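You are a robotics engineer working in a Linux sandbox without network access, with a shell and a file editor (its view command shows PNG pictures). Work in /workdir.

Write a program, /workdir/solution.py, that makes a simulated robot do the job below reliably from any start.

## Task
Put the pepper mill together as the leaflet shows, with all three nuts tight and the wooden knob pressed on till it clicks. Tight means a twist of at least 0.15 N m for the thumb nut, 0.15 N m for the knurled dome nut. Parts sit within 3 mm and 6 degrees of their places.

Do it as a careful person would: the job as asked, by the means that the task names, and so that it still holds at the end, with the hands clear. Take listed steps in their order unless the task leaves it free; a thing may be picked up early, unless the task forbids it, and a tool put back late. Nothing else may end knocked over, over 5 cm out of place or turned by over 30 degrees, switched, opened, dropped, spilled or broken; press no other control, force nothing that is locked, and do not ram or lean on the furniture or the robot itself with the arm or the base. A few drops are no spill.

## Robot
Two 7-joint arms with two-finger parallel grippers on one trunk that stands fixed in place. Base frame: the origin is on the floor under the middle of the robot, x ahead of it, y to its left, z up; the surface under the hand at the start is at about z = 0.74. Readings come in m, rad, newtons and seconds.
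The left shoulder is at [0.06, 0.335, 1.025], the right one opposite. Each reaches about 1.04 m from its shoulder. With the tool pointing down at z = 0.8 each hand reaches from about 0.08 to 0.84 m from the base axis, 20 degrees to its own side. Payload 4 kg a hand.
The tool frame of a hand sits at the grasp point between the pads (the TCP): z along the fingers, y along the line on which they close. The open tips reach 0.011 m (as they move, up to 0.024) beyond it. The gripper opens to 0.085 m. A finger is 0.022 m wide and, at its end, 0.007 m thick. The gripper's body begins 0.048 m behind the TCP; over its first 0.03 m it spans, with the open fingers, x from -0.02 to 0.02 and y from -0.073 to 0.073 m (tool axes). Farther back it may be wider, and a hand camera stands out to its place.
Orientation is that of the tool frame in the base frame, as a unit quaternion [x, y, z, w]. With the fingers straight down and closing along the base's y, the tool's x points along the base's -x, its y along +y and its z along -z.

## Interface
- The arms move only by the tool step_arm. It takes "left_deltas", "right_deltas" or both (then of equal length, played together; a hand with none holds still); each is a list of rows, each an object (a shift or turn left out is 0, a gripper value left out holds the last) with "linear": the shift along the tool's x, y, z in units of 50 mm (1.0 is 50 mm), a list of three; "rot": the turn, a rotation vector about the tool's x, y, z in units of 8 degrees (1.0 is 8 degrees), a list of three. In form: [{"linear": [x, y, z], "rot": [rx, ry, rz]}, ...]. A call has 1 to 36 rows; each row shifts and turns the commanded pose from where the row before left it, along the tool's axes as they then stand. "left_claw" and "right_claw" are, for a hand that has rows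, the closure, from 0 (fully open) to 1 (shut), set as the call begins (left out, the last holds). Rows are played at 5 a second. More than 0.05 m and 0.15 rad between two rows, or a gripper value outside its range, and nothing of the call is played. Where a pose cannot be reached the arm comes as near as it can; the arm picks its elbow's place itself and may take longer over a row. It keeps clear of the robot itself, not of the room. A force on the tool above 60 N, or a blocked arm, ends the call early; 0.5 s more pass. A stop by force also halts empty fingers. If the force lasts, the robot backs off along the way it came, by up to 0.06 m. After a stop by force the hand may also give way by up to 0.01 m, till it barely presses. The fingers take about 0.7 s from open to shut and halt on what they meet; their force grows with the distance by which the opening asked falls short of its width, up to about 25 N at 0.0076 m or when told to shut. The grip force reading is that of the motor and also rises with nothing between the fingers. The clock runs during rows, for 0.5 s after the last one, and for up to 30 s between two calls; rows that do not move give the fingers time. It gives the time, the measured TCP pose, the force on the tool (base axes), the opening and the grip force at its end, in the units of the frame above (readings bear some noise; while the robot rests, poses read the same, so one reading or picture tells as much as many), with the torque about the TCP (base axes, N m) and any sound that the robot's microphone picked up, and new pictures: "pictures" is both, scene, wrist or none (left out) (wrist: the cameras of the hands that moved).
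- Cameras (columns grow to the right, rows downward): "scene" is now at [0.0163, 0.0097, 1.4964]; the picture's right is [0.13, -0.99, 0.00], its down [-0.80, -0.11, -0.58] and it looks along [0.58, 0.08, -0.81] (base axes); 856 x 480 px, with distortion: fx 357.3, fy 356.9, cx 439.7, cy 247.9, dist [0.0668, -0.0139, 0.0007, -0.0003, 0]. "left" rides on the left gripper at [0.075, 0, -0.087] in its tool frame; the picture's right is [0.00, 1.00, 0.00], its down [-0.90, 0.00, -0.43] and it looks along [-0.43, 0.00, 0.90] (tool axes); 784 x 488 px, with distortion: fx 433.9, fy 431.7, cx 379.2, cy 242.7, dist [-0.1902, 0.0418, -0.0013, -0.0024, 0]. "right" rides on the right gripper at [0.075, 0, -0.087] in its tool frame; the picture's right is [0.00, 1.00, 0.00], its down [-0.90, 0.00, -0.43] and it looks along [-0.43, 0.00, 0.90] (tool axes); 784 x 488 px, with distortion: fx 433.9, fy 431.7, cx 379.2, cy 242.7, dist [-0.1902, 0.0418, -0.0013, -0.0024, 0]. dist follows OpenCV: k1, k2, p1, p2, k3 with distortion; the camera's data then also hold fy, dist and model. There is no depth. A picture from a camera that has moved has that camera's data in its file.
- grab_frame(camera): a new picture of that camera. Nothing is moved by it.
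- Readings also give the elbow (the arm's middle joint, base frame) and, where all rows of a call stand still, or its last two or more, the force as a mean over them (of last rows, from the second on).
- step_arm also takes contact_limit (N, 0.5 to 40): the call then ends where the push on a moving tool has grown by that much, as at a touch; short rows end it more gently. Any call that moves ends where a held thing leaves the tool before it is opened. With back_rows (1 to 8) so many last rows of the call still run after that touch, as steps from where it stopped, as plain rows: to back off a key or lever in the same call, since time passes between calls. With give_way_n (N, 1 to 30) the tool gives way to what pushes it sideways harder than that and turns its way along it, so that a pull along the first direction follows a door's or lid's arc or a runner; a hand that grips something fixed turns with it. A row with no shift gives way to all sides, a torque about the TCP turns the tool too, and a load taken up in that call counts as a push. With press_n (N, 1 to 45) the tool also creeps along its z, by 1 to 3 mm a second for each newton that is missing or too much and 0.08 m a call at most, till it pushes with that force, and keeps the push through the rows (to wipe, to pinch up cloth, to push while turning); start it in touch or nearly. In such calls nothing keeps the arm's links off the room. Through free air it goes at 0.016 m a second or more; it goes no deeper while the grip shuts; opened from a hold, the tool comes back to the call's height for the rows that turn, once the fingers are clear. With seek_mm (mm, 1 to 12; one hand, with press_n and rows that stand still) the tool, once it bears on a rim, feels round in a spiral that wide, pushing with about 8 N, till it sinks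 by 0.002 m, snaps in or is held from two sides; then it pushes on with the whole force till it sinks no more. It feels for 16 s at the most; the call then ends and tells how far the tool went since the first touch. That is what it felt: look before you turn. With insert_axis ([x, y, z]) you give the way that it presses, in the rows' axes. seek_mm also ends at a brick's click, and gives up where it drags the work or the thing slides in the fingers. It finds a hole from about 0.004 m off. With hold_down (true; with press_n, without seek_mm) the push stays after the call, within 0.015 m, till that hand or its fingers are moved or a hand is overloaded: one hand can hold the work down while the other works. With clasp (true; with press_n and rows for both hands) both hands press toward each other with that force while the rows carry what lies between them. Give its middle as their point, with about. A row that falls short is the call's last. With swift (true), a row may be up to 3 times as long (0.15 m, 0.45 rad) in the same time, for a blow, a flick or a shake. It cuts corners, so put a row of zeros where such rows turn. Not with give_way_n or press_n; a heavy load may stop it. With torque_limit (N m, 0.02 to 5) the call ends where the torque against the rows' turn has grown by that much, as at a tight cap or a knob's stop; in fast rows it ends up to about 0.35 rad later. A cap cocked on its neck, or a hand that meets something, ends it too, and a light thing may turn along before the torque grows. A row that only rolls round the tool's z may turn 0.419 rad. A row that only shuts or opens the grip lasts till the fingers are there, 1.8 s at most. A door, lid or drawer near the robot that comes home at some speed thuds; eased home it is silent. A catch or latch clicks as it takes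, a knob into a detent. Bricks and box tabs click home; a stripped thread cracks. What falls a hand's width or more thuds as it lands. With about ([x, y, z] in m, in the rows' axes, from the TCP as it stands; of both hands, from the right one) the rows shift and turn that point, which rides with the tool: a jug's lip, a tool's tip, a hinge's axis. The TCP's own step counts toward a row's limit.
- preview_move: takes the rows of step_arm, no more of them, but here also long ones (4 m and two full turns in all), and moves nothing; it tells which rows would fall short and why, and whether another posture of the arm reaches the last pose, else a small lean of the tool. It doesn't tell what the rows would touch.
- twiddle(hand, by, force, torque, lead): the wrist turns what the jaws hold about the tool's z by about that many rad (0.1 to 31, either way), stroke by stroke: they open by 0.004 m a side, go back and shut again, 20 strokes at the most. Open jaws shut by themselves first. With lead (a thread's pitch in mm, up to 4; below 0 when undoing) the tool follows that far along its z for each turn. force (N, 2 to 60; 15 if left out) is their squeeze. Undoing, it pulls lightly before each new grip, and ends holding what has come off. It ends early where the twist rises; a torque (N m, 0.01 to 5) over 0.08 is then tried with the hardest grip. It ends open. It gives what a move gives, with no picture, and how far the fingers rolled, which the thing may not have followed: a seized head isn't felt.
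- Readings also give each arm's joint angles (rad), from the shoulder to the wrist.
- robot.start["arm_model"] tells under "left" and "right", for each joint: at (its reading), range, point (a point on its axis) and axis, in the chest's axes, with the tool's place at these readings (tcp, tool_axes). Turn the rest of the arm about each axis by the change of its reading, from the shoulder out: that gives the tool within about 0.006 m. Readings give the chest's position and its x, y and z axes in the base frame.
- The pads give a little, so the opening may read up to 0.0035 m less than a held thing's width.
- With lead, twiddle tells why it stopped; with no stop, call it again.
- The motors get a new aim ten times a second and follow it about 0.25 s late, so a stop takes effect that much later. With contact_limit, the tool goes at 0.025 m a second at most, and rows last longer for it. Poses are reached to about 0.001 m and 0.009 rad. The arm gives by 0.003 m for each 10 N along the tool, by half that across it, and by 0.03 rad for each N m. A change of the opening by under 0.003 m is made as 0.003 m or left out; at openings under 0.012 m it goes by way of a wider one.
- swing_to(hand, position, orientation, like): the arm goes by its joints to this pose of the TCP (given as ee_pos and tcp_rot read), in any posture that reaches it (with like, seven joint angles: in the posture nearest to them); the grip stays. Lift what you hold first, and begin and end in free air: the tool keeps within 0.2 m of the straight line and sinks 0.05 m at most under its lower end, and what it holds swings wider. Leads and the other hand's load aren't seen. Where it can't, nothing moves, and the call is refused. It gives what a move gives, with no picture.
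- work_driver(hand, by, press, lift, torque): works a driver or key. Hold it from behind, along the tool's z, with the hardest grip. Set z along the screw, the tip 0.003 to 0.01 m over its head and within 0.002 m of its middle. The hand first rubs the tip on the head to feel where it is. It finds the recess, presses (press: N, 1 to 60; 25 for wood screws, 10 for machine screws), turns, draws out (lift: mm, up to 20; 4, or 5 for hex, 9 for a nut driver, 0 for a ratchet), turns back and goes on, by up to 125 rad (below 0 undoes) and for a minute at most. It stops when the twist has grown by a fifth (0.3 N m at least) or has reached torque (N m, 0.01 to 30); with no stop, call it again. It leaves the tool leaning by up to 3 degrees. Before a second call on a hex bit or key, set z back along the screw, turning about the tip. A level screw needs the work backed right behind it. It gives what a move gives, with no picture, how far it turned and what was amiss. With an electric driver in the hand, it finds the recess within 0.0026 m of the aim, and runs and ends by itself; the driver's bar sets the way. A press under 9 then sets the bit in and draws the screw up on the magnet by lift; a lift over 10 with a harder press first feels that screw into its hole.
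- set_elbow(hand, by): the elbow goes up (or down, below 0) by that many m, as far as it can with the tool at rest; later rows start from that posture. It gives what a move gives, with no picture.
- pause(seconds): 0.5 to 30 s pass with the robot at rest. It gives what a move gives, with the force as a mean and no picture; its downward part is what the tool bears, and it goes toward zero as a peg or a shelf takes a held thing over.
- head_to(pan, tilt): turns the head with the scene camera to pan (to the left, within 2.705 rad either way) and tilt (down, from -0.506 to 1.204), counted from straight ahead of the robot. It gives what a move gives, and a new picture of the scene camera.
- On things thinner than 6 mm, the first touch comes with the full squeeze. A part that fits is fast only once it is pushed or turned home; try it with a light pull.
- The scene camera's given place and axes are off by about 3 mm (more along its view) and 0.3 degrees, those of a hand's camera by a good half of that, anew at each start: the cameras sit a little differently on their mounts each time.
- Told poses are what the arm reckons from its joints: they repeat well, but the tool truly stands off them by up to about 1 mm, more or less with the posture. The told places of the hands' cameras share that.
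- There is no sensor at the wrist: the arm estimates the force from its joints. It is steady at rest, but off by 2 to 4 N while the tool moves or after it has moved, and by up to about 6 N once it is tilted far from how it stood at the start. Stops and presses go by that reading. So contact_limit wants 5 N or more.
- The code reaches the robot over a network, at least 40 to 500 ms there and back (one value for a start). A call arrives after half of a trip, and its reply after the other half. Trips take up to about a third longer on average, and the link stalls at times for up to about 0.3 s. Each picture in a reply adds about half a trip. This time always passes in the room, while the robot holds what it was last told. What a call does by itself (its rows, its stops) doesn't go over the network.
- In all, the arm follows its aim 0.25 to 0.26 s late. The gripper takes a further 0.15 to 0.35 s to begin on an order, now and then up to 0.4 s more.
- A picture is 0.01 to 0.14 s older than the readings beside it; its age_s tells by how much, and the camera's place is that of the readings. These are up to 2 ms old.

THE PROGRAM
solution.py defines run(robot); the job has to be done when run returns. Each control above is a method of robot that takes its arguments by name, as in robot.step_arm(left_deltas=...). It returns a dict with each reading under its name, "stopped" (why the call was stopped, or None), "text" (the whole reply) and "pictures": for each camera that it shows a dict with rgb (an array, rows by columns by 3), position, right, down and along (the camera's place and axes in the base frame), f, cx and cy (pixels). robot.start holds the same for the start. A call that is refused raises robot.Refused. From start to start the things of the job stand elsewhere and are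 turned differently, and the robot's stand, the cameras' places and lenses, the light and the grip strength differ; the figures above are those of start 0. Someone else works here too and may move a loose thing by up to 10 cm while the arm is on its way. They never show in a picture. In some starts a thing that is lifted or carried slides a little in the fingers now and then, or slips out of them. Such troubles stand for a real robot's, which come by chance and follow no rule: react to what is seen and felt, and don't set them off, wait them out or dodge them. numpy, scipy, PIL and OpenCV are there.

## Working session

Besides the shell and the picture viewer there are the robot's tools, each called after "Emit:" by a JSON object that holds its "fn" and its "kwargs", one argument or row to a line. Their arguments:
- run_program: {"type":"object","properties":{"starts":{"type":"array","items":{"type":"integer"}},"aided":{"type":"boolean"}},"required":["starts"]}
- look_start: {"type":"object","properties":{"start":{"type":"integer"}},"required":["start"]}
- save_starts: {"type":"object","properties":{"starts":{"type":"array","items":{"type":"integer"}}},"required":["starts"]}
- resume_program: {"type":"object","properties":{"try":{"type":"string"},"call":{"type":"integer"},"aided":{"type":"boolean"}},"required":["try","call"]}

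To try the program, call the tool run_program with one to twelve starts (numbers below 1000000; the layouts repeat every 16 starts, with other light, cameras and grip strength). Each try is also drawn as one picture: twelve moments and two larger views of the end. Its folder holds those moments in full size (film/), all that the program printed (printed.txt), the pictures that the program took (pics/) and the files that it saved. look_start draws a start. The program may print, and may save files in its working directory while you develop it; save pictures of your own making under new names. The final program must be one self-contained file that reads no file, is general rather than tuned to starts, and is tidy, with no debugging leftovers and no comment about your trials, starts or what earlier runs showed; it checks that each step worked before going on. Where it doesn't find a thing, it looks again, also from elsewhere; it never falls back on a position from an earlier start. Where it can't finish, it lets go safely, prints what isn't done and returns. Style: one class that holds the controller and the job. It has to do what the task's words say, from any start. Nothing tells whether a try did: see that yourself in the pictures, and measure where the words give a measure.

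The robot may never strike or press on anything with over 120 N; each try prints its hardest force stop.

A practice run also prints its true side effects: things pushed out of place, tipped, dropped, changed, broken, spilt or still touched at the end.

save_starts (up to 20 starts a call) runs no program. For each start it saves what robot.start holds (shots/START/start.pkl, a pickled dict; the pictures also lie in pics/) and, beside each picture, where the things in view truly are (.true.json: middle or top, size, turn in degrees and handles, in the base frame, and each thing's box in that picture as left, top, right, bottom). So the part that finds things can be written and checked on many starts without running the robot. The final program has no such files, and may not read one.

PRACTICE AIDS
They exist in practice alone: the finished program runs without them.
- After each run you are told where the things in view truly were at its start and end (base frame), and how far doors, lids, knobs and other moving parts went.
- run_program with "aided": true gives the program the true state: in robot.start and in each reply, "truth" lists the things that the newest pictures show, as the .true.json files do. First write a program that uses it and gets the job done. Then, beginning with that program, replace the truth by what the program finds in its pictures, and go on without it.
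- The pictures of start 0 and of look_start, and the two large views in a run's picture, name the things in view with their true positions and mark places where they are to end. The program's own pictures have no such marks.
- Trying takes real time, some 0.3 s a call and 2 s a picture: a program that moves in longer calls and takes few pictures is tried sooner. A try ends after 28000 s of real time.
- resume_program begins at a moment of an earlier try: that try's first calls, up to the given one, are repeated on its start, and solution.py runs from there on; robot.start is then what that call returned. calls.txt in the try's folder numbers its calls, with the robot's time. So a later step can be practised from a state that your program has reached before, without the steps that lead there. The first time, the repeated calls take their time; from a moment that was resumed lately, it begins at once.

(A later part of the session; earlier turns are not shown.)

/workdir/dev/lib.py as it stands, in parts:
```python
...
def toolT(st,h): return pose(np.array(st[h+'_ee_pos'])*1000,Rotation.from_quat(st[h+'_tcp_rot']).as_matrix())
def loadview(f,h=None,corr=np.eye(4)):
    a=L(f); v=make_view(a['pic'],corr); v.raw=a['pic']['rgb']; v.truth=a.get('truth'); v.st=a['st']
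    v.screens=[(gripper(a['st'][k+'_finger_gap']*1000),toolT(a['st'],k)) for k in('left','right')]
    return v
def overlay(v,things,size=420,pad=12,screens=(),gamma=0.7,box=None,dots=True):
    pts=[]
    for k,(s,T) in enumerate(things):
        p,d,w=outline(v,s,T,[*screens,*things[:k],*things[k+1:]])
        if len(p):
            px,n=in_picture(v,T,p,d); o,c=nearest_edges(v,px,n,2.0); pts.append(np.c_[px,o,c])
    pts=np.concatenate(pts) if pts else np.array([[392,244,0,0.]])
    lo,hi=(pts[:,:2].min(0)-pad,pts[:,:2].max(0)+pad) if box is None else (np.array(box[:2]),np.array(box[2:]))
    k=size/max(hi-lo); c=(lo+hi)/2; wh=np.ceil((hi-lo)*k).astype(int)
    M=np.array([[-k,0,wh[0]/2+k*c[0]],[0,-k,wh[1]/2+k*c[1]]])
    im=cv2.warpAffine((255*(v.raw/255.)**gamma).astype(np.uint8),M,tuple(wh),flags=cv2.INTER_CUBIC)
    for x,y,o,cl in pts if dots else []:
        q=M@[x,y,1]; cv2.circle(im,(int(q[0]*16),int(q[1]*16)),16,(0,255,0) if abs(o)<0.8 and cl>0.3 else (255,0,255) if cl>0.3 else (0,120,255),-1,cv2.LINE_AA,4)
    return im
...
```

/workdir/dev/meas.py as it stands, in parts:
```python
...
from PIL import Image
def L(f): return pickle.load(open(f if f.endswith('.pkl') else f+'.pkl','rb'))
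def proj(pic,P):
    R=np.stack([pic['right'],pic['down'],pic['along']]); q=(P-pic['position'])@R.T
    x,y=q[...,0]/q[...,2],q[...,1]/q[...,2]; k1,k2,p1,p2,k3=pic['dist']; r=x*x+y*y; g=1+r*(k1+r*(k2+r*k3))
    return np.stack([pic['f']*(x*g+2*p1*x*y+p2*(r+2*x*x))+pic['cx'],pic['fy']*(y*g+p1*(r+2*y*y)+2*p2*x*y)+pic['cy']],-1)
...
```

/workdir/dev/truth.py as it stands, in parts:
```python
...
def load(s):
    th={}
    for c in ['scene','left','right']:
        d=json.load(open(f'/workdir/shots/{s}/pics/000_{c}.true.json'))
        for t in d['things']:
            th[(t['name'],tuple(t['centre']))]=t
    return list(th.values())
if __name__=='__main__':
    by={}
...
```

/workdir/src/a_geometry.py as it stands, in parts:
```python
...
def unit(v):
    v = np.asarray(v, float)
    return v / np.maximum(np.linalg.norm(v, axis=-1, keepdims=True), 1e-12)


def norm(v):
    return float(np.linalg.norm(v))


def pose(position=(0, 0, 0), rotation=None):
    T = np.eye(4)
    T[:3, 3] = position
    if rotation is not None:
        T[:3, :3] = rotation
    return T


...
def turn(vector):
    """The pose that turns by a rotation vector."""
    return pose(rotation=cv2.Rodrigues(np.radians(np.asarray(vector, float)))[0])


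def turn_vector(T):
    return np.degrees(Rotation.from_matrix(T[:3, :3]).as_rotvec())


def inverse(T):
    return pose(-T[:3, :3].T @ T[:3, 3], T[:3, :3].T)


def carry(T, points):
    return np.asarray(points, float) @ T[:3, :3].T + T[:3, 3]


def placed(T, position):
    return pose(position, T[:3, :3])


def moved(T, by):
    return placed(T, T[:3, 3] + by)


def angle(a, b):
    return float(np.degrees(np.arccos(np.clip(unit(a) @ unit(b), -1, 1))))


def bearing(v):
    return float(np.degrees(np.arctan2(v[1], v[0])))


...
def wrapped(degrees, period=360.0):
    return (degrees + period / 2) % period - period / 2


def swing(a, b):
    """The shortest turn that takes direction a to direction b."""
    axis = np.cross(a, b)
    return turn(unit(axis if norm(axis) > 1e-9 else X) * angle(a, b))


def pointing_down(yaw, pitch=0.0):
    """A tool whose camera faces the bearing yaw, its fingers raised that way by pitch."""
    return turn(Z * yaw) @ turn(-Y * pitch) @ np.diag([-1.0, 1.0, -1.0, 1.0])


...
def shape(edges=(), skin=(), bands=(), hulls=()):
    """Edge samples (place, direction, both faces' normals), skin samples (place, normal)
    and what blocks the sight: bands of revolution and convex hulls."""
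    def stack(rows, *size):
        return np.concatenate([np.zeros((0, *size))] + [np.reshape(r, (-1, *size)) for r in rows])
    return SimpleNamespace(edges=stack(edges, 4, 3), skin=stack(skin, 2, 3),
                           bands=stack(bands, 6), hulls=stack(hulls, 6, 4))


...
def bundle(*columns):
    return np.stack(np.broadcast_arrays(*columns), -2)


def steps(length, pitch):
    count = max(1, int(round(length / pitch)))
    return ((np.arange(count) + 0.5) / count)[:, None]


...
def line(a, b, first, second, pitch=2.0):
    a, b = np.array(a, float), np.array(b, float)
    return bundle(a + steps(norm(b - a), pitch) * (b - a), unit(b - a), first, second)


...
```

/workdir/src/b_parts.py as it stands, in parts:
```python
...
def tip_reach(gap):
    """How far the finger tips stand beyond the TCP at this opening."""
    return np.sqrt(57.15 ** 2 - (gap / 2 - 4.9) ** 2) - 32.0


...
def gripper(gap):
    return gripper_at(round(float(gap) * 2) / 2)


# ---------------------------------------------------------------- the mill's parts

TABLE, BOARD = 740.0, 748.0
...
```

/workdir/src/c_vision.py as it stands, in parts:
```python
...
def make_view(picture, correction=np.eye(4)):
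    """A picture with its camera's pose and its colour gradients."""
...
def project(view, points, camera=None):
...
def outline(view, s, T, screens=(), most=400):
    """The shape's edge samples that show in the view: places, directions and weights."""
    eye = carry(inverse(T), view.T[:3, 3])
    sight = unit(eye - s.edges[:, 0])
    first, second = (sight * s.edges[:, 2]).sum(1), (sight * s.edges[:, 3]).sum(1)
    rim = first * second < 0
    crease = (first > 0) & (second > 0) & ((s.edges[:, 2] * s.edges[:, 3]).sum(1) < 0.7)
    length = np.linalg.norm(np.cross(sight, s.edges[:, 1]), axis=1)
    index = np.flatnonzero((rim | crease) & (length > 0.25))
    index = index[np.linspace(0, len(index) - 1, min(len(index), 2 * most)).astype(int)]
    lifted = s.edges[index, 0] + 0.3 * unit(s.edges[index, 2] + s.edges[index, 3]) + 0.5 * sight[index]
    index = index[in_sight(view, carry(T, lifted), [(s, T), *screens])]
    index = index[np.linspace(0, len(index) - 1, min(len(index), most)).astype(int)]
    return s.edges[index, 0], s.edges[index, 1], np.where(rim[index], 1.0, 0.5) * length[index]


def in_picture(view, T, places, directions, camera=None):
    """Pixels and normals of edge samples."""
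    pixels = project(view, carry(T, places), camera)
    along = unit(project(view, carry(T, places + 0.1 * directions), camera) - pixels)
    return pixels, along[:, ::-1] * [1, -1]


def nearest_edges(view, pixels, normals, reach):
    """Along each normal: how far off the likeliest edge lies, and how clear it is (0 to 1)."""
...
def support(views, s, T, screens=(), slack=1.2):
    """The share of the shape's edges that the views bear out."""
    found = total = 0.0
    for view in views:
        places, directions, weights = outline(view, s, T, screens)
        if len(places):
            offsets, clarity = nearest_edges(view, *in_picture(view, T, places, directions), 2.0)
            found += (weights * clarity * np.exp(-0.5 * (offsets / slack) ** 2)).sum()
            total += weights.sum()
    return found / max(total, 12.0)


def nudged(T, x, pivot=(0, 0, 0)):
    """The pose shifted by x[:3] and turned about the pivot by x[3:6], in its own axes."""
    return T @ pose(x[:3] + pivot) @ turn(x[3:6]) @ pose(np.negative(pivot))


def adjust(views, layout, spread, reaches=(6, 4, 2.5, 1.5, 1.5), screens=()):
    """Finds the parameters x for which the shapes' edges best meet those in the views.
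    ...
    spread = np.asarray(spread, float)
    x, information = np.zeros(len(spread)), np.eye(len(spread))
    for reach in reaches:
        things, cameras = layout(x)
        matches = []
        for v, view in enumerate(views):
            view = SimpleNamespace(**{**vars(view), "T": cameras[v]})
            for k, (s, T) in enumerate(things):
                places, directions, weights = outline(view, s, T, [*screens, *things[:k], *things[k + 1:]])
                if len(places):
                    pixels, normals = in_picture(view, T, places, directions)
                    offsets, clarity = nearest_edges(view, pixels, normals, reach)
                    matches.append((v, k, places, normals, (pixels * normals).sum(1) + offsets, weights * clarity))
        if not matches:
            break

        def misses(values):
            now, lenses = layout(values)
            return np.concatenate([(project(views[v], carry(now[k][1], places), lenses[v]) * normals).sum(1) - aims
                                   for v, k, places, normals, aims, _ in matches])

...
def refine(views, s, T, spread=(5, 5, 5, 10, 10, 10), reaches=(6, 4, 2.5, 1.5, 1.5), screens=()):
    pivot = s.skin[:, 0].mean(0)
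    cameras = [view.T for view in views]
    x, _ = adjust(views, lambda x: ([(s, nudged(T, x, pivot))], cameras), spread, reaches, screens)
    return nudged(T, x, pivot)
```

View /tmp/a.png

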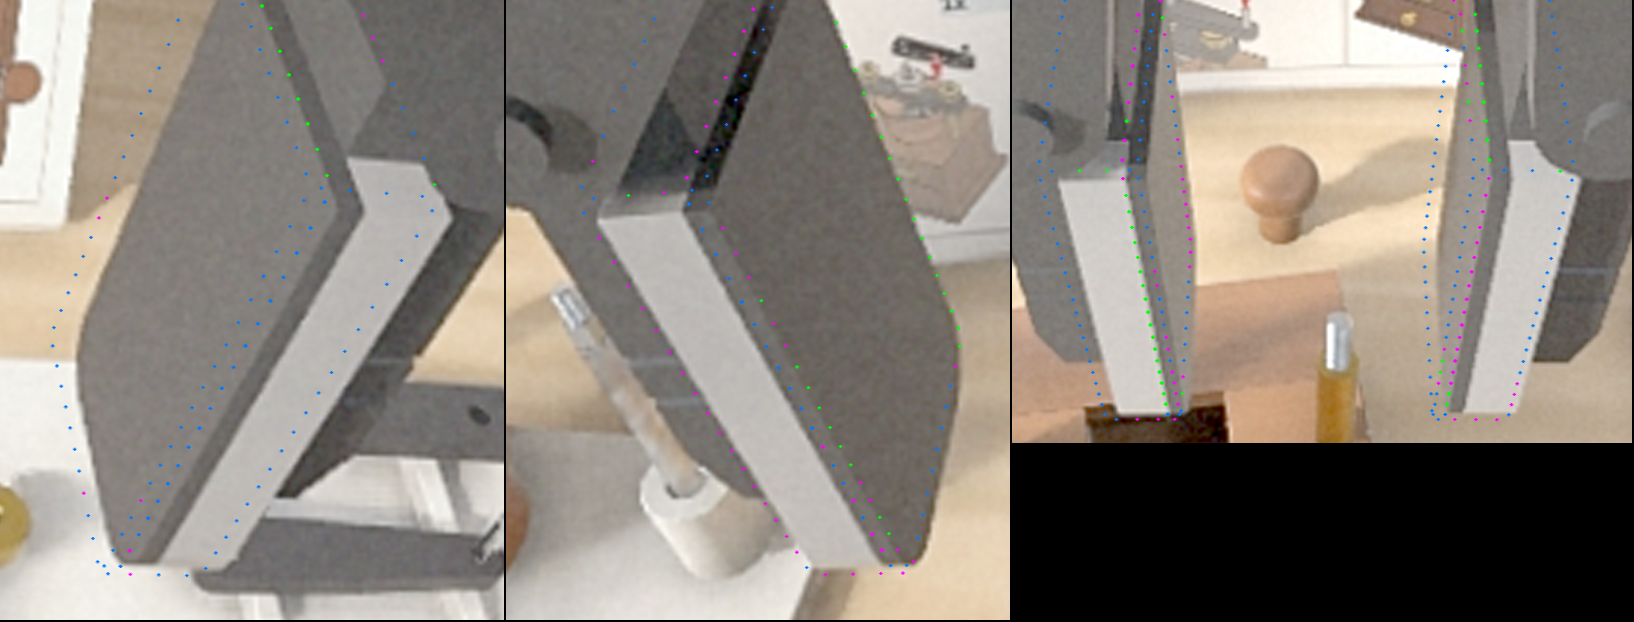

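```bash
cd /workdir/src; python3 - <<'E'
s=open('c_vision.py').read()
s=s.replace('''show in the view: places, directions and weights."""''','''show in the view: their indices and weights."""''')
s=s.replace("return s.edges[index, 0], s.edges[index, 1], np.where(","return index, np.where(")
s=s.replace('''def in_picture(view, T, places, directions, camera=None):
    """Pixels and normals of edge samples."""
    pixels = project(view, carry(T, places), camera)
    along = unit(project(view, carry(T, places + 0.1 * directions), camera) - pixels)
''','''def in_picture(view, T, edges):
    """Pixels and normals of edge samples."""
    pixels = project(view, carry(T, edges[:, 0]))
    along = unit(project(view, carry(T, edges[:, 0] + 0.1 * edges[:, 1])) - pixels)
''')
s=s.replace('''        places, directions, weights = outline(view, s, T, screens)
        if len(places):
            offsets, clarity = nearest_edges(view, *in_picture(view, T, places, directions), 2.0)''','''        index, weights = outline(view, s, T, screens)
        if len(index):
            offsets, clarity = nearest_edges(view, *in_picture(view, T, s.edges[index]), 2.0)''')
s=s.replace('''                places, directions, weights = outline(view, s, T, [*screens, *things[:k], *things[k + 1:]])
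                if len(places):
                    pixels, normals = in_picture(view, T, places, directions)''','''                index, weights = outline(view, s, T, [*screens, *things[:k], *things[k + 1:]])
                if len(index):
                    pixels, normals = in_picture(view, T, s.edges[index])''')
s=s.replace("matches.append((v, k, places,","matches.append((v, k, index,")
s=s.replace('''            return np.concatenate([(project(views[v], carry(now[k][1], places), lenses[v]) * normals).sum(1) - aims
                                   for v, k, places, normals, aims, _ in matches])''','''            return np.concatenate([
                (project(views[v], carry(now[k][1], now[k][0].edges[index, 0]), lenses[v]) * normals).sum(1) - aims
                for v, k, index, normals, aims, _ in matches])''')
s=s.rstrip()+'''


def edge_maps(view, slack):
    """For each of eight directions, how clear an edge lies within slack pixels."""
    if slack not in view.responses:
        gx, gy = view.slopes
        xx, xy, yy = (np.einsum("ijk,ijk->ij", a, b) for a, b in ((gx, gx), (gx, gy), (gy, gy)))
        maps = []
        for a in np.arange(8) * np.pi / 8:
            c, s = np.float32(np.cos(a)), np.float32(np.sin(a))
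            power = np.maximum(c * c * xx + 2 * c * s * xy + s * s * yy, 0)
            across, askew = np.sqrt(power), np.sqrt(np.maximum(xx + yy - power, 0))
            ratio = np.maximum(across - 1.5 * askew, 0) / view.faint
            crest = across / (cv2.dilate(across, np.ones((3, 3))) + 1e-3)
            clarity = (ratio ** 2 / (1 + ratio ** 2) * crest ** 2).astype(np.float32)
            if slack > 1:
                clarity = cv2.dilate(clarity, cv2.getStructuringElement(cv2.MORPH_ELLIPSE, (2 * slack - 1,) * 2))
            maps.append(cv2.GaussianBlur(clarity, (0, 0), 0.7 * slack))
        view.responses[slack] = np.pad(np.stack(maps), ((0, 0), (1, 1), (1, 1)))
    return view.responses[slack]


def grid(spans, pitch):
    axes = [np.arange(-int(span / pitch), int(span / pitch) + 1) * pitch for span in spans]
    return np.stack(np.meshgrid(*axes), -1).reshape(-1, len(spans))


def sweep(views, s, T, offsets, slack=2, screens=(), most=90):
    """How well the shape's edges meet those in the views when it is moved by each of the offsets."""
    found, total = np.zeros(len(offsets)), 0.0
    middle = carry(T, s.middle)
    for view in views:
        index, weights = outline(view, s, T, screens, most)
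        if len(index) < 6:
            continue
        maps = edge_maps(view, slack)
        pixels, normals = in_picture(view, T, s.edges[index])
        ways = np.round(np.arctan2(normals[:, 1], normals[:, 0]) * 8 / np.pi).astype(int) % 8
        slides = np.round(project(view, middle + offsets) - project(view, middle)).astype(int)
        _, first, where = np.unique(slides @ [1, 100000], return_index=True, return_inverse=True)
        u, v = (np.clip(np.round(pixels[:, k]).astype(int) + slides[first, k:k + 1] + 1, 0, view.size[k] + 1)
                for k in (0, 1))
        found += (maps[ways, v, u] @ weights)[where]
        total += weights.sum()
    return found / max(total, 12.0)


'''
s=s.replace('''    pivot = s.skin[:, 0].mean(0)
    cameras = [view.T for view in views]
    x, _ = adjust(views, lambda x: ([(s, nudged(T, x, pivot))], cameras), spread, reaches, screens)
    return nudged(T, x, pivot)''','''    cameras = [view.T for view in views]
    x, _ = adjust(views, lambda x: ([(s, nudged(T, x, s.middle))], cameras), spread, reaches, screens)
    return nudged(T, x, s.middle)''')
open('c_vision.py','w').write(s)
s=open('a_geometry.py').read()
s=s.replace('''    return SimpleNamespace(edges=stack(edges, 4, 3), skin=stack(skin, 2, 3),
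                           bands=stack(bands, 6), hulls=stack(hulls, 6, 4))''','''    edges, skin = stack(edges, 4, 3), stack(skin, 2, 3)
    points = np.concatenate([edges[:, 0], skin[:, 0]])
    return SimpleNamespace(edges=edges, skin=skin, bands=stack(bands, 6), hulls=stack(hulls, 6, 4),
                           middle=(points.min(0) + points.max(0)) / 2)''')
open('a_geometry.py','w').write(s)
s=open('../dev/lib.py').read()
s=s.replace('''        p,d,w=outline(''','''        p,w=outline(''').replace("in_picture(v,T,p,d)","in_picture(v,T,s.edges[p])")
s+='''
def startview(s,h):
    st=pickle.load(open(f'/workdir/shots/{s}/start.pkl','rb')); v=make_view(st['pictures'][h]); v.raw=st['pictures'][h]['rgb']; v.st=st; return v
'''
open('../dev/lib.py','w').write(s)
E
cd ../dev; cat > pad1.py <<'E'
from lib import *
def pads(gap,q=np.zeros(8)):
    a,tip=gap/2,tip_reach(gap)
    t1,t2,top,xf,zs,tp=np.array([1.6,7.6,37.5,-11,0,0])+q[:6]
    ln=lambda p,r,n:bundle(np.array(p,float)+steps(n,1)*(np.array(r,float)-p),unit(np.subtract(r,p)),X+Y,X-Y)
    f=shape([ln((11,a+t1,tip-35),(11,a+t1,tip-2),22),ln((11,a+t2,tip-33),(11,a+t2,tip-2),22),ln((11,a+2.5,tip+tp),(11,a+6.5,tip+tp),8),
      ln((xf,a,tip-35),(xf,a,tip-4),22),ln((-8,a,tip+zs),(8,a,tip+zs),14)])
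    m=f.edges*[1,-1,1]
    e=np.concatenate([f.edges,m]); e[:,2]=unit([1,0,-1]); e[:,3]=-unit([1,0,-1])
    return shape([e])
if __name__=='__main__':
  mounts=[];res=[]
  for s in range(16):
    for h in('left','right'):
        v=startview(s,h); mounts.append(inverse(toolT(v.st,h))@v.T)
  M=pose(np.mean([m[:3,3] for m in mounts],0),Rotation.from_matrix([m[:3,:3] for m in mounts]).mean().as_matrix()); print(np.round(M,5).tolist(),np.std([m[:3,3] for m in mounts],0))
  ims=[]
  for s in range(16):
    for h in('left','right'):
        v=startview(s,h); T=v.T@inverse(M); gap=v.st[h+'_finger_gap']*1000
        sh=pads(gap); off=grid((4,4,4),0.4); sc=sweep([v],sh,T,off,1,most=200); T1=moved(T,off[sc.argmax()])
        x,sd=adjust([v],lambda x:([(pads(gap,x[6:]),nudged(T1,x))],[v.T]),[3,3,3,.2,.2,.2,1,1,1,1,1,.01],(2,1.5,1.5,1.5))
        T2=nudged(T1,x); D=inverse(T)@T2
        res.append(np.r_[D[:3,3],turn_vector(D),x[6:],sc.max(),support([v],pads(gap,x[6:]),T2)]); print(s,h,gap,res[-1])
  print(np.mean(res,0),np.std(res,0),sd,sep='\n')
E
python3 pad1.py
```

```text
[[3e-05, -0.90261, -0.43046, 75.12241], [1.0, 7e-05, -9e-05, -0.03364], [0.00011, -0.43046, 0.90261, -86.65473], [0.0, 0.0, 0.0, 1.0]] [0.56 0.63 0.86]
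0 left 85.3 [ 3.5   0.11 -2.63  0.01  0.01  0.01  0.3   0.14  0.   -0.35  0.14 -0.    0.31  0.28]
0 right 85.3 [ 3.16  1.3  -2.3  -0.13  0.    0.07 -0.    0.02  0.    0.19  0.29 -0.    0.34  0.29]
1 left 85.2 [ 4.12  0.11 -2.56 -0.01  0.    0.   -0.03  0.08  0.   -0.01 -0.   -0.    0.36  0.15]
1 right 85.2 [ 4.45 -1.29 -2.72  0.09 -0.   -0.06 -0.1   0.17  0.    0.03 -0.13  0.    0.28  0.27]
2 left 85.2 [ 3.37 -0.32 -4.13  0.01 -0.   -0.   -0.03 -0.03  0.    0.01  0.01 -0.    0.43  0.17]
2 right 85.2 [ 4.11 -0.59 -3.01  0.   -0.01 -0.01 -0.03  0.01  0.    0.14  0.   -0.    0.41  0.18]
3 left 85.3 [ 1.56  0.2  -3.83  0.01 -0.01  0.    0.02  0.19  0.   -0.22 -0.02  0.    0.43  0.19]
3 right 85.3 [ 0.3   1.27 -4.19 -0.   -0.    0.   -0.02 -0.08  0.    0.1  -0.03  0.    0.3   0.07]
4 left 85.2 [-1.82 -1.6   0.39 -0.1   0.    0.04  0.61 -0.26  0.    1.06  0.91 -0.    0.33  0.84]
4 right 85.2 [-3.26  0.31  2.28 -0.02 -0.01  0.03  0.09  0.    0.    0.02 -0.05 -0.    0.34  0.43]
5 left 85.3 [ 1.4   0.68 -4.14  0.01  0.01  0.   -0.01  0.13  0.   -0.11 -0.03  0.    0.32  0.2 ]
5 right 85.3 [ 3.97  1.54 -0.04 -0.04  0.03 -0.02 -0.51  0.26  0.   -0.26 -0.26  0.    0.32  0.35]
6 left 85.3 [ 2.84  0.73 -4.23 -0.03  0.    0.07 -0.06 -0.1   0.    0.18  0.03 -0.    0.31  0.24]
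6 right 85.3 [ 3.91  0.43 -3.86  0.01  0.   -0.    0.11 -0.04  0.   -0.17 -0.1   0.    0.39  0.22]
7 left 85.1 [-0.76 -2.57  4.28 -0.01 -0.   -0.    0.24 -0.05  0.   -0.29 -0.06  0.    0.3   0.13]
7 right 85.1 [ 3.44 -0.9  -4.35  0.01 -0.   -0.01 -0.02  0.09  0.   -0.    0.01 -0.    0.39  0.17]
8 left 85.3 [ 3.01 -0.6  -4.61 -0.   -0.   -0.    0.27 -0.22  0.    0.09 -0.01 -0.    0.43  0.15]
8 right 85.3 [ 4.15  0.47 -2.78 -0.   -0.   -0.    0.   -0.06  0.    0.04 -0.01  0.    0.45  0.13]
9 left 85.1 [ 3.81 -0.2  -3.42  0.01 -0.01  0.    0.   -0.19  0.    0.03  0.    0.    0.43  0.14]
9 right 85.1 [ 2.96 -1.08 -3.34  0.02 -0.01 -0.    0.02  0.06  0.   -0.    0.13 -0.    0.38  0.19]
10 left 85.0 [ 2.95  0.04 -2.17 -0.03 -0.    0.02 -0.06 -0.01  0.   -0.06  0.11  0.    0.32  0.21]
10 right 85.0 [ 3.78  0.55 -3.22 -0.   -0.01  0.01 -0.02 -0.4   0.    0.21  0.02  0.    0.43  0.18]
11 left 85.1 [ 2.43 -0.27 -4.27  0.02  0.    0.01 -0.23  0.41  0.   -0.14  0.02 -0.    0.35  0.28]
11 right 85.1 [ 1.81  1.98 -4.07 -0.01  0.    0.02  0.06  0.46  0.    0.05  0.23 -0.    0.37  0.23]
12 left 85.1 [ 2.46  0.04 -3.56  0.   -0.01 -0.01  0.01 -0.1   0.   -0.07 -0.02  0.    0.33  0.27]
12 right 85.1 [ 3.09 -1.14 -3.09 -0.   -0.    0.01 -0.04 -0.3   0.   -0.03 -0.09  0.    0.46  0.16]
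13 left 85.3 [ 4.04  0.25 -1.19  0.11 -0.   -0.07 -0.   -0.02  0.   -0.02  0.16  0.    0.35  0.25]
13 right 85.3 [ 3.01  0.5  -3.98 -0.   -0.01  0.   -0.01 -0.16  0.    0.15  0.02 -0.    0.31  0.16]
14 left 85.2 [ 3.9   0.44 -3.3  -0.01 -0.    0.   -0.    0.02  0.   -0.04 -0.02  0.    0.29  0.21]
14 right 85.2 [ 3.33  0.04  0.31 -0.13  0.04  0.1  -0.79  0.45  0.   -0.96 -0.59  0.    0.33  0.65]
15 left 85.3 [ 2.31  0.27 -4.21  0.03  0.    0.02 -0.39  0.22  0.    0.11  0.05 -0.    0.34  0.37]
15 right 85.3 [ 4.07  0.76 -3.18  0.   -0.    0.   -0.04 -0.27  0.    0.15 -0.02  0.    0.29  0.18]
[ 2.67  0.05 -2.66 -0.01  0.    0.01 -0.02  0.01  0.   -0.    0.02 -0.    0.36  0.25]
[1.77 0.93 2.02 0.05 0.01 0.03 0.23 0.2  0.   0.29 0.22 0.   0.05 0.15]
[0.64 0.16 0.93 0.18 0.2  0.19 0.58 0.54 1.   0.7  0.88 0.01]
```

```bash
cd /workdir/dev; python3 - <<'E'
s=open('pad1.py').read()
s=s[:s.index("if __name__")]+'''
if __name__=='__main__':
  res=[]
  for s in range(16):
    for h in('left','right'):
        v=startview(s,h); T=toolT(v.st,h); gap=v.st[h+'_finger_gap']*1000; M=inverse(T)@v.T
        sh=pads(gap); off=grid((4,4,0),0.2)@v.T[:3,:3].T; best=(0,)
        for dz in (-2,-1,0,1,2):
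            T0=moved(T,dz*v.T[:3,2]); sc=sweep([v],sh,T0,off,1,most=200)
            if sc.max()>best[0]: best=(sc.max(),moved(T0,off[sc.argmax()]))
        T1=best[1]
        x,sd=adjust([v],lambda x:([(pads(gap,x[6:]),nudged(T1,x))],[v.T]),[3,3,3,.2,.2,.2,.01,1,.01,1,1,.01],(2,1.5,1.5,1.5))
        T2=nudged(T1,x); D=inverse(T)@T2
        res.append(np.r_[M[:3,3],D[:3,3],turn_vector(D),x[[7,9,10]],best[0],support([v],pads(gap,x[6:]),T2)]); print(s,h[0],res[-1])
  print(np.mean(res,0),np.std(res,0),sd,sep='\\n')
'''
open('pad1.py','w').write(s)
E
python3 pad1.py | tail -22
```

```text
6 r [ 75.9    0.83 -87.5    1.53   1.23   1.84   0.19  -0.    -0.05  -0.86   0.26   0.08   0.43   0.83]
7 l [ 75.4   -0.6  -85.7    2.15  -2.93   1.    -0.14  -0.01   0.06  -0.93   0.2   -0.2    0.34   0.8 ]
7 r [ 75.72  -0.7  -87.45   1.01  -1.51   1.21  -0.03   0.02   0.07  -0.     0.32  -0.03   0.42   0.63]
8 l [ 75.5   -0.3  -86.1   -0.25  -0.7    0.19  -0.13   0.01   0.09  -0.83   0.31   0.05   0.43   0.81]
8 r [ 75.7    0.35 -87.3    1.42   1.03  -0.4   -0.    -0.03   0.13   0.18   0.12  -0.     0.42   0.66]
9 l [ 75.     0.7  -85.4    0.19   0.54   0.9    0.13  -0.02  -0.13  -0.84   0.43   0.01   0.44   0.81]
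9 r [ 74.25   0.85 -87.5   -1.06  -0.43   1.91   0.16   0.01  -0.     0.11   0.26  -0.16   0.43   0.64]
10 l [ 75.1   -0.45 -86.    -1.54   0.43  -3.29   0.01  -0.04   0.05   0.75  -0.19  -0.03   0.38   0.63]
10 r [ 75.63  -0.77 -87.35   0.55   0.    -0.18   0.02  -0.02  -0.    -0.83   0.39   0.05   0.44   0.83]
11 l [ 75.     0.9  -85.8    0.43  -0.01   1.38  -0.03   0.     0.03   0.27   0.17   0.04   0.41   0.62]
11 r [ 74.4    0.52 -87.9   -1.57   2.84   1.74  -0.1    0.06   0.05   0.08   0.36   0.01   0.42   0.62]
12 l [ 74.8   -0.85 -85.6   -0.72  -1.39   0.71  -0.01  -0.02   0.03   0.14  -0.13   0.06   0.38   0.5 ]
12 r [ 75.93  -0.6  -87.55   0.44  -2.05  -0.99   0.1    0.02   0.02   0.05   0.31  -0.09   0.43   0.64]
13 l [ 75.03  -0.72 -85.95   0.76  -0.36  -0.77   0.13   0.02  -0.04   0.12   0.21   0.44   0.48   0.68]
13 r [ 75.7   -0.32 -87.4    0.03   0.26   1.23  -0.13  -0.     0.12   0.02   0.13   0.04   0.4    0.59]
14 l [ 74.97   0.   -86.25  -0.38  -1.33   1.91  -0.1    0.01   0.11   0.25   0.17  -0.04   0.35   0.53]
14 r [ 75.42  -0.98 -87.35   2.64  -0.72  -0.9   -0.1    0.04   0.07   0.12   0.12  -0.01   0.4    0.63]
15 l [ 74.9    1.05 -85.6    0.12   0.4    2.78   0.1   -0.     0.03   0.04   0.15   0.05   0.4    0.58]
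15 r [ 74.3    0.25 -87.5    0.39   0.36  -2.5    0.13  -0.04  -0.08  -0.94   0.11  -0.18   0.38   0.84]
[ 75.12  -0.03 -86.65   0.15  -0.08   0.4    0.01   0.     0.02  -0.09   0.17   0.02   0.4    0.66]
[0.56 0.63 0.86 1.29 1.21 1.55 0.1  0.03 0.06 0.49 0.16 0.16 0.04 0.1 ]
[0.08 0.06 0.42 0.11 0.17 0.14 0.01 0.08 0.01 0.13 0.44 0.01]
```

```bash
cd /workdir/dev; sed -i 's/\[1.6,7.6,37.5,-11,0,0\]/[1.6,6.7,37.5,-10.7,0,0]/; s/,.01,1,.01,1,1,.01\]/,1,1,.01,1,1,.01]/; s/x\[\[7,9,10\]\]/x[[6,7,9,10]]/; s/(11,a+6.5,tip+tp)/(11,a+6,tip+tp)/' pad1.py; python3 pad1.py | tail -14
```

```text
10 r [ 75.63  -0.77 -87.35   0.62   0.    -0.19   0.01  -0.02  -0.    -0.05   0.02   0.03   0.06   0.61   0.83]
11 l [ 75.     0.9  -85.8    0.29  -0.02   1.34  -0.03   0.01   0.04   0.09   0.05   0.01   0.08   0.54   0.8 ]
11 r [ 74.4    0.52 -87.9   -2.47   2.87   0.32  -0.07   0.05   0.11   0.59   0.71   0.94   1.4    0.54   0.93]
12 l [ 74.8   -0.85 -85.6   -0.04  -1.87  -0.3    0.01  -0.01   0.08   0.03  -0.    -0.02  -0.07   0.5    0.83]
12 r [ 75.93  -0.6  -87.55   0.61  -2.05  -0.77   0.12   0.01   0.03  -0.12  -0.12  -0.16  -0.3    0.58   0.84]
13 l [ 75.03  -0.72 -85.95   0.59  -0.36  -0.56   0.14   0.02  -0.05   0.12   0.14   0.08   0.24   0.62   0.89]
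13 r [ 75.7   -0.32 -87.4   -0.14   0.26   1.19  -0.13  -0.01   0.13   0.11   0.09  -0.01   0.07   0.53   0.78]
14 l [ 74.97   0.   -86.25  -0.41  -1.33   1.98  -0.1   -0.01   0.11   0.02  -0.01  -0.09  -0.04   0.49   0.75]
14 r [ 75.42  -0.98 -87.35   2.53  -0.72  -0.91  -0.1    0.03   0.07   0.07   0.02  -0.08  -0.     0.54   0.85]
15 l [ 74.9    1.05 -85.6    0.01   0.4    2.76   0.11  -0.02   0.04   0.07   0.05  -0.05   0.07   0.52   0.79]
15 r [ 74.3    0.25 -87.5    0.39   0.36  -2.48   0.13  -0.04  -0.08   0.01  -0.04  -0.18  -0.19   0.52   0.84]
[ 75.12  -0.03 -86.65   0.2   -0.14   0.36   0.01  -0.     0.03   0.03   0.02  -0.04   0.02   0.53   0.81]
[0.56 0.63 0.86 1.31 1.26 1.46 0.1  0.03 0.07 0.14 0.16 0.21 0.31 0.05 0.06]
[0.48 0.06 0.72 0.11 0.17 0.14 0.34 0.38 0.01 0.49 0.72 0.01]
```

```bash
cd /workdir/src; df -h /workdir /tmp | cat; cat >> b_parts.py <<'E'
E
python3 - <<'E'
s=open('b_parts.py').read()
s=s.replace('''# ---------------------------------------------------------------- the mill's parts
''','''def pad_edges(gap):
    """The lines of the finger pads that the hand's own camera sees sharply."""
    half, tip = gap / 2, tip_reach(gap)
    runs = [((11, half + 1.6, tip - 35), (11, half + 1.6, tip - 2), 1.5),
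            ((11, half + 6.7, tip - 33), (11, half + 6.7, tip - 2), 1.5),
            ((11, half + 2.5, tip), (11, half + 6, tip), 0.45),
            ((-10.7, half, tip - 35), (-10.7, half, tip - 4), 1.5),
            ((-8, half, tip), (8, half, tip), 1.2)]
    return shape([line(np.multiply(a, (1, side, 1)), np.multiply(b, (1, side, 1)), unit(X - Z), unit(Z - X), pitch)
                  for a, b, pitch in runs for side in (1, -1)])


# ---------------------------------------------------------------- the arms

HANDS = ("left", "right")
SIDE = {"left": 1, "right": -1}
UPPER_ARM, FOREARM, WRIST_TO_TCP = 421.0, 314.4, 309.5


def posture(hand, shoulder, T):
    """With the elbow up: the wrist's distance from the shoulder, its bend and its roll (0 to 360)."""
    tool_z = T[:3, 2]
    arm = T[:3, 3] - WRIST_TO_TCP * tool_z - shoulder
    stretch, way = norm(arm), unit(arm)
    along = min(UPPER_ARM, (stretch ** 2 + UPPER_ARM ** 2 - FOREARM ** 2) / (2 * stretch))
    elbow = along * way + np.sqrt(UPPER_ARM ** 2 - along ** 2) * unit(Z - way[2] * way)
    forearm = unit(arm - elbow)
    roll = SIDE[hand] * np.degrees(np.arctan2(forearm @ T[:3, 1], -forearm @ T[:3, 0]))
    return stretch, angle(forearm, tool_z), -roll % 360


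def lean_and_yaw(T):
    """A tool's orientation as a lean (rotation vector) from pointing down at some yaw."""
    lean = swing(-Z, T[:3, 2])
    return turn_vector(lean), bearing(-(inverse(lean) @ T)[:3, 0])


# ---------------------------------------------------------------- the mill's parts
''')
open('b_parts.py','w').write(s)
E
cat > k_control.py <<'E'
# ---------------------------------------------------------------- the controller and the job

class Trouble(Exception):
    """A step did not work out."""


class MillBuilder:
    """Drives both arms and puts the pepper mill together."""

    def __init__(self, robot):
        self.robot = robot
        self.state = dict(robot.start)
        self.aim = {hand: self.tool(hand) for hand in HANDS}
        self.mount = {hand: np.eye(4) for hand in HANDS}
        chest = np.array(robot.start["chest position"]) * 1000
        self.shoulder = {hand: chest + np.array(robot.start["arm_model"][hand]["point"][1]) * 1000 for hand in HANDS}
        self.setup()

    # ------------------------------------------------------------ readings

    def note(self, reply):
        self.state.update(reply)
        return reply

    def tool(self, hand):
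        return pose(np.array(self.state[hand + "_ee_pos"]) * 1000,
                    Rotation.from_quat(self.state[hand + "_tcp_rot"]).as_matrix())

    def gap(self, hand):
        return self.state[hand + "_finger_gap"] * 1000

    def force(self, hand):
        return np.array(self.state[hand + "_force"])

    def view_of(self, camera, picture):
        view = make_view(picture, self.mount.get(camera, np.eye(4)))
        view.tools = {hand: self.tool(hand) for hand in HANDS}
        view.gaps = {hand: self.gap(hand) for hand in HANDS}
        view.screens = [(gripper(view.gaps[hand]), view.tools[hand]) for hand in HANDS]
        view.camera = camera
        return view

    def look(self, camera):
        return self.view_of(camera, self.note(self.robot.grab_frame(camera=camera))["pictures"][camera])

    # ------------------------------------------------------------ moving

    def strain(self, hand, T):
        """How awkward the pose is for the arm: 0 is easy, and from 1 on it is out of reach."""
        stretch, bend, roll = posture(hand, self.shoulder[hand], T)
        return max(0.0, (stretch - 670) / 52, (330 - stretch) / 60, (bend - 100) / 13, (35 - bend) / 20,
                   (abs(roll - 180) - 140) / 24)

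    def path(self, hand, goals, pace=46.0, turn_pace=8.0):
        """Poses a row apart through the goals; the hand rolls the way its wrist allows."""
        T, poses = self.aim[hand], []
        roll = 180 - np.degrees(self.state[hand + "_joint angles"][6])
        for goal in goals:
            (lean0, yaw0), (lean1, yaw1) = lean_and_yaw(T), lean_and_yaw(goal)
            sweep_round = wrapped(yaw1 - yaw0)
            if abs(sweep_round) > 12 or norm(goal[:2, 3] - T[:2, 3]) > 60:
                end_roll = posture(hand, self.shoulder[hand], goal)[2]
                likely = SIDE[hand] * (end_roll - roll)
                sweep_round, roll = likely + wrapped(sweep_round - likely), end_roll
            count = max(1, int(np.ceil(max(norm(goal[:3, 3] - T[:3, 3]) / pace,
                                           np.hypot(sweep_round, norm(lean1 - lean0)) / turn_pace))))
            for t in np.arange(1, count + 1) / count:
                poses.append(placed(turn(lean0 + t * (lean1 - lean0)) @ pointing_down(yaw0 + t * sweep_round),
                                    T[:3, 3] + t * (goal[:3, 3] - T[:3, 3])))
            T = goal
        return poses

    def play(self, paths, openings=None, **options):
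        """Runs the hands along their paths; returns the last reply."""
        length = max(map(len, paths.values()))
        for first in range(0, length, 36):
            orders = {}
            for hand, poses in paths.items():
                rows = []
                for i in range(first, min(length, first + 36)):
                    goal = poses[i] if i < len(poses) else self.aim[hand]
                    step = inverse(self.aim[hand]) @ goal
                    rows.append({"linear": (step[:3, 3] / 50).tolist(), "rot": (turn_vector(step) / 8).tolist()})
                    self.aim[hand] = goal
                orders[hand + "_deltas"] = rows
                if openings and hand in openings:
                    orders[hand + "_claw"] = float(np.clip(1 - openings[hand] / 85, 0, 1))
            reply = self.note(self.robot.step_arm(**orders, **options))
            for hand in paths:
                miss = inverse(self.aim[hand]) @ self.tool(hand)
                if reply["stopped"] or "press_n" in options or norm(miss[:3, 3]) > 4 or norm(turn_vector(miss)) > 2:
                    self.aim[hand] = self.tool(hand)
            if reply["stopped"]:
                break
        return reply

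    def go(self, hand, *goals, opening=None, pace=46.0, turn_pace=8.0, **options):
        openings = None if opening is None else {hand: opening}
        return self.play({hand: self.path(hand, goals, pace, turn_pace)}, openings, **options)

    def set_fingers(self, hand, opening):
        return self.play({hand: [self.aim[hand]]}, {hand: opening})

    def calibrate(self, hand, views):
        """Finds how the hand's camera truly sits, from the finger pads in its pictures."""
        pads, tool = pad_edges(views[0].gaps[hand]), np.eye(4)
        told = inverse(views[0].tools[hand]) @ views[0].told
        own = [SimpleNamespace(**{**vars(view), "T": told, "screens": []}) for view in views]
        sideways = grid((5, 5, 0), 0.2) @ told[:3, :3].T
        trials = [(sum(sweep([view], pads, moved(tool, depth * told[:3, 2]), sideways, 1, most=200) for view in own),
                   depth) for depth in np.arange(-4, 4.1, 0.8)]
        scores, depth = max(trials, key=lambda trial: trial[0].max())
        tool = refine(own, pads, moved(tool, depth * told[:3, 2] + sideways[scores.argmax()]),
                      (2, 2, 2, 0.15, 0.15, 0.15), (2, 1.5, 1.5))
        self.mount[hand] = inverse(told) @ inverse(tool) @ told
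        for view in views:
            view.T = view.told @ self.mount[hand]
        return support(own, pads, tool)

E
cd ../dev; cat > rec.py <<'E'


import pickle as _pickle, time as _time, sys as _sys
class _Recorder:
    def __init__(s, robot):
        s._r = robot; s.start = robot.start; s.Refused = robot.Refused; s.n = 0; s.st = dict(robot.start); s.t0 = _time.time()
        s.log = open('log.txt', 'w'); s._save(robot.start, 'start')
    def _save(s, o, who):
        for c, p in (o.get('pictures') or {}).items():
            q = {k: v for k, v in p.items() if k != 'rgb'}; q['png'] = cv2.imencode('.png', p['rgb'], [16, 3])[1]
            _pickle.dump({'pic': q, 'truth': o.get('truth'), 'who': who, 'st': {k: v for k, v in s.st.items() if k not in ('pictures', 'text', 'truth')}}, open(f'v{s.n:03d}{c[0]}.pkl', 'wb'))
    def __getattr__(s, name):
        def call(**k):
            f = _sys._getframe(1); who = []
            while f and len(who) < 7 and f.f_code.co_name != 'run': who.append(f.f_code.co_name); f = f.f_back
            who = '<'.join(w for w in who if w not in ('play', 'go', 'look', '<lambda>', '<listcomp>', '<genexpr>'))
            s.n += 1
            try: o = getattr(s._r, name)(**k)
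            except Exception as e:
                print(s.n, name, who, 'REFUSED', e, file=s.log, flush=True); raise
            s.st.update(o); s._save(o, who)
            args = {a: (len(b) if a.endswith('deltas') else round(b, 3) if isinstance(b, float) else b) for a, b in k.items()}
            hs = [h for h in ('left', 'right') if h + '_deltas' in k or k.get('hand') == h]
            known = ('ee_pos', 'tcp_rot', 'force', 'moment', 'finger_gap', 'joint angles', 'elbow', 'chest position', 'chest axes', 'head pan, tilt', 'time')
            extra = [l for l in o.get('text', '').split('\n') if not l.split(':')[0].endswith(known) and 'allow a turn' not in l] if name != 'grab_frame' else []
            print(s.n, f"t={s.st['time']} w={_time.time() - s.t0:.0f}", name, who, args, *[f"{h[0]}:{np.round(np.array(s.st[h + '_ee_pos']) * 1000, 1).tolist()} F{s.st[h + '_force']} g{s.st[h + '_finger_gap'] * 1000:.1f}/{s.st[h + '_gripper_force']} q67={s.st[h + '_joint angles'][5:]}" for h in hs], 'STOP ' + str(o['stopped']) if o.get('stopped') else '', *extra, file=s.log, flush=True)
            return o
        return call
E
cat > build.sh <<'E'
#!/bin/bash
# usage: build.sh tail.py  -> dev solution with recorder
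cd /workdir; cat src/[a-y]_*.py dev/rec.py dev/$1 > solution.py; python3 -c "import ast;ast.parse(open('solution.py').read())"; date
E
chmod +x build.sh
python3 - <<'E'
s=open('meas.py').read()
s=s.replace("def L(f): return pickle.load(open(f if f.endswith('.pkl') else f+'.pkl','rb'))","""def L(f):
    a=pickle.load(open(f if f.endswith('.pkl') else f+'.pkl','rb'))
    if 'png' in a['pic']: a['pic']['rgb']=cv2.imdecode(a['pic']['png'],1)
    return a""")
open('meas.py','w').write(s)
E
cat > collect.py <<'E'

NAMES={'pepper mill case':'case','mill drawer':'drawer','square outer burr':'burr','mill shaft':'shaft','cone burr':'cone','copper hopper':'hopper','mill bridge':'bridge','brass bush':'bush','steel collar':'collar','mill crank':'crank','thumb nut':'nut','knurled dome nut':'dome','wooden crank knob':'knob'}
CAMERA=np.array([75.,0,-87]); SIGHT=unit([-0.43,0,0.903])
def eye_pose(target,distance,yaw,tilt):
    R=pointing_down(yaw,tilt-25.5); return placed(R,np.array(target)-R[:3,:3]@(CAMERA+distance*SIGHT))
class Dev(MillBuilder):
    def setup(s): pass
    def best(s,h,cands):
        r0=180-np.degrees(s.state[h+'_joint angles'][6])
        return min(cands,key=lambda T:(s.strain(h,T)>1)*100+s.strain(h,T)+abs(posture(h,s.shoulder[h],T)[2]-r0)/200)
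    def main(s):
        th=[(NAMES[t['name']],np.array(t['centre'])*1000) for t in s.robot.start['truth'] if t['name'] in NAMES]
        vs={h:[s.view_of(h,s.robot.start['pictures'][h])] for h in HANDS}
        for x,y,tilt in((470,260,10),(720,290,22)):
            s.play({h:s.path(h,[eye_pose((x,y*SIDE[h]+40,740),370,22*SIDE[h],tilt)]) for h in HANDS})
            for h in HANDS: vs[h].append(s.look(h))
        for h in HANDS: print(h,s.calibrate(h,vs[h]),s.mount[h][:3,3])
        for h in HANDS:
            o=HANDS[h=='left']
            s.go(o,placed(pointing_down(30*SIDE[o]),(400,400*SIDE[o],1080)))
            mine=[t for t in th if (t[0] in('burr','cone','hopper','drawer','shaft'))==(h=='left')]
            while mine:
                t=min(mine,key=lambda t:norm(t[1]-s.tool(h)[:3,3])); mine=[m for m in mine if m is not t]
                big=t[0] in('case','drawer','shaft','hopper','bridge','crank')
                for tilt in (4,30):
                    T=s.best(h,[eye_pose(t[1],240 if big else 185 if tilt<10 else 170,y,tilt+e) for y in range(0,360,15) for e in (0,)]) if t[1][0]<780 else s.best(h,[eye_pose(t[1],200,y,tilt+e) for y in range(0,360,15) for e in (0,15)])
                    a=s.aim[h]
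                    if tilt<10: s.go(h,placed(a,(*a[:2,3],max(a[2,3],950))),placed(T,(*T[:2,3],max(T[2,3],950))),T)
                    else: s.go(h,T)
                    v=s.look(h)
                    print(s.robot.n,h,t[0],np.round(posture(h,s.shoulder[h],T)),np.round([np.degrees(s.state[h+'_joint angles'][5]),180-np.degrees(s.state[h+'_joint angles'][6])]),np.round(s.tool(h)[:3,3]-T[:3,3],1))
            a=s.aim[h]; s.go(h,placed(a,(*a[:2,3],1000)))
def run(robot):
    r=_Recorder(robot); Dev(r).main(); print('wall',_time.time()-r.t0)
E
./build.sh collect.py
```

```text
Filesystem      Size  Used Avail Use% Mounted on
/dev/vda        252G  1.6G   80G   2% /
/dev/vda        252G  1.6G   80G   2% /
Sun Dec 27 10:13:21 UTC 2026
```

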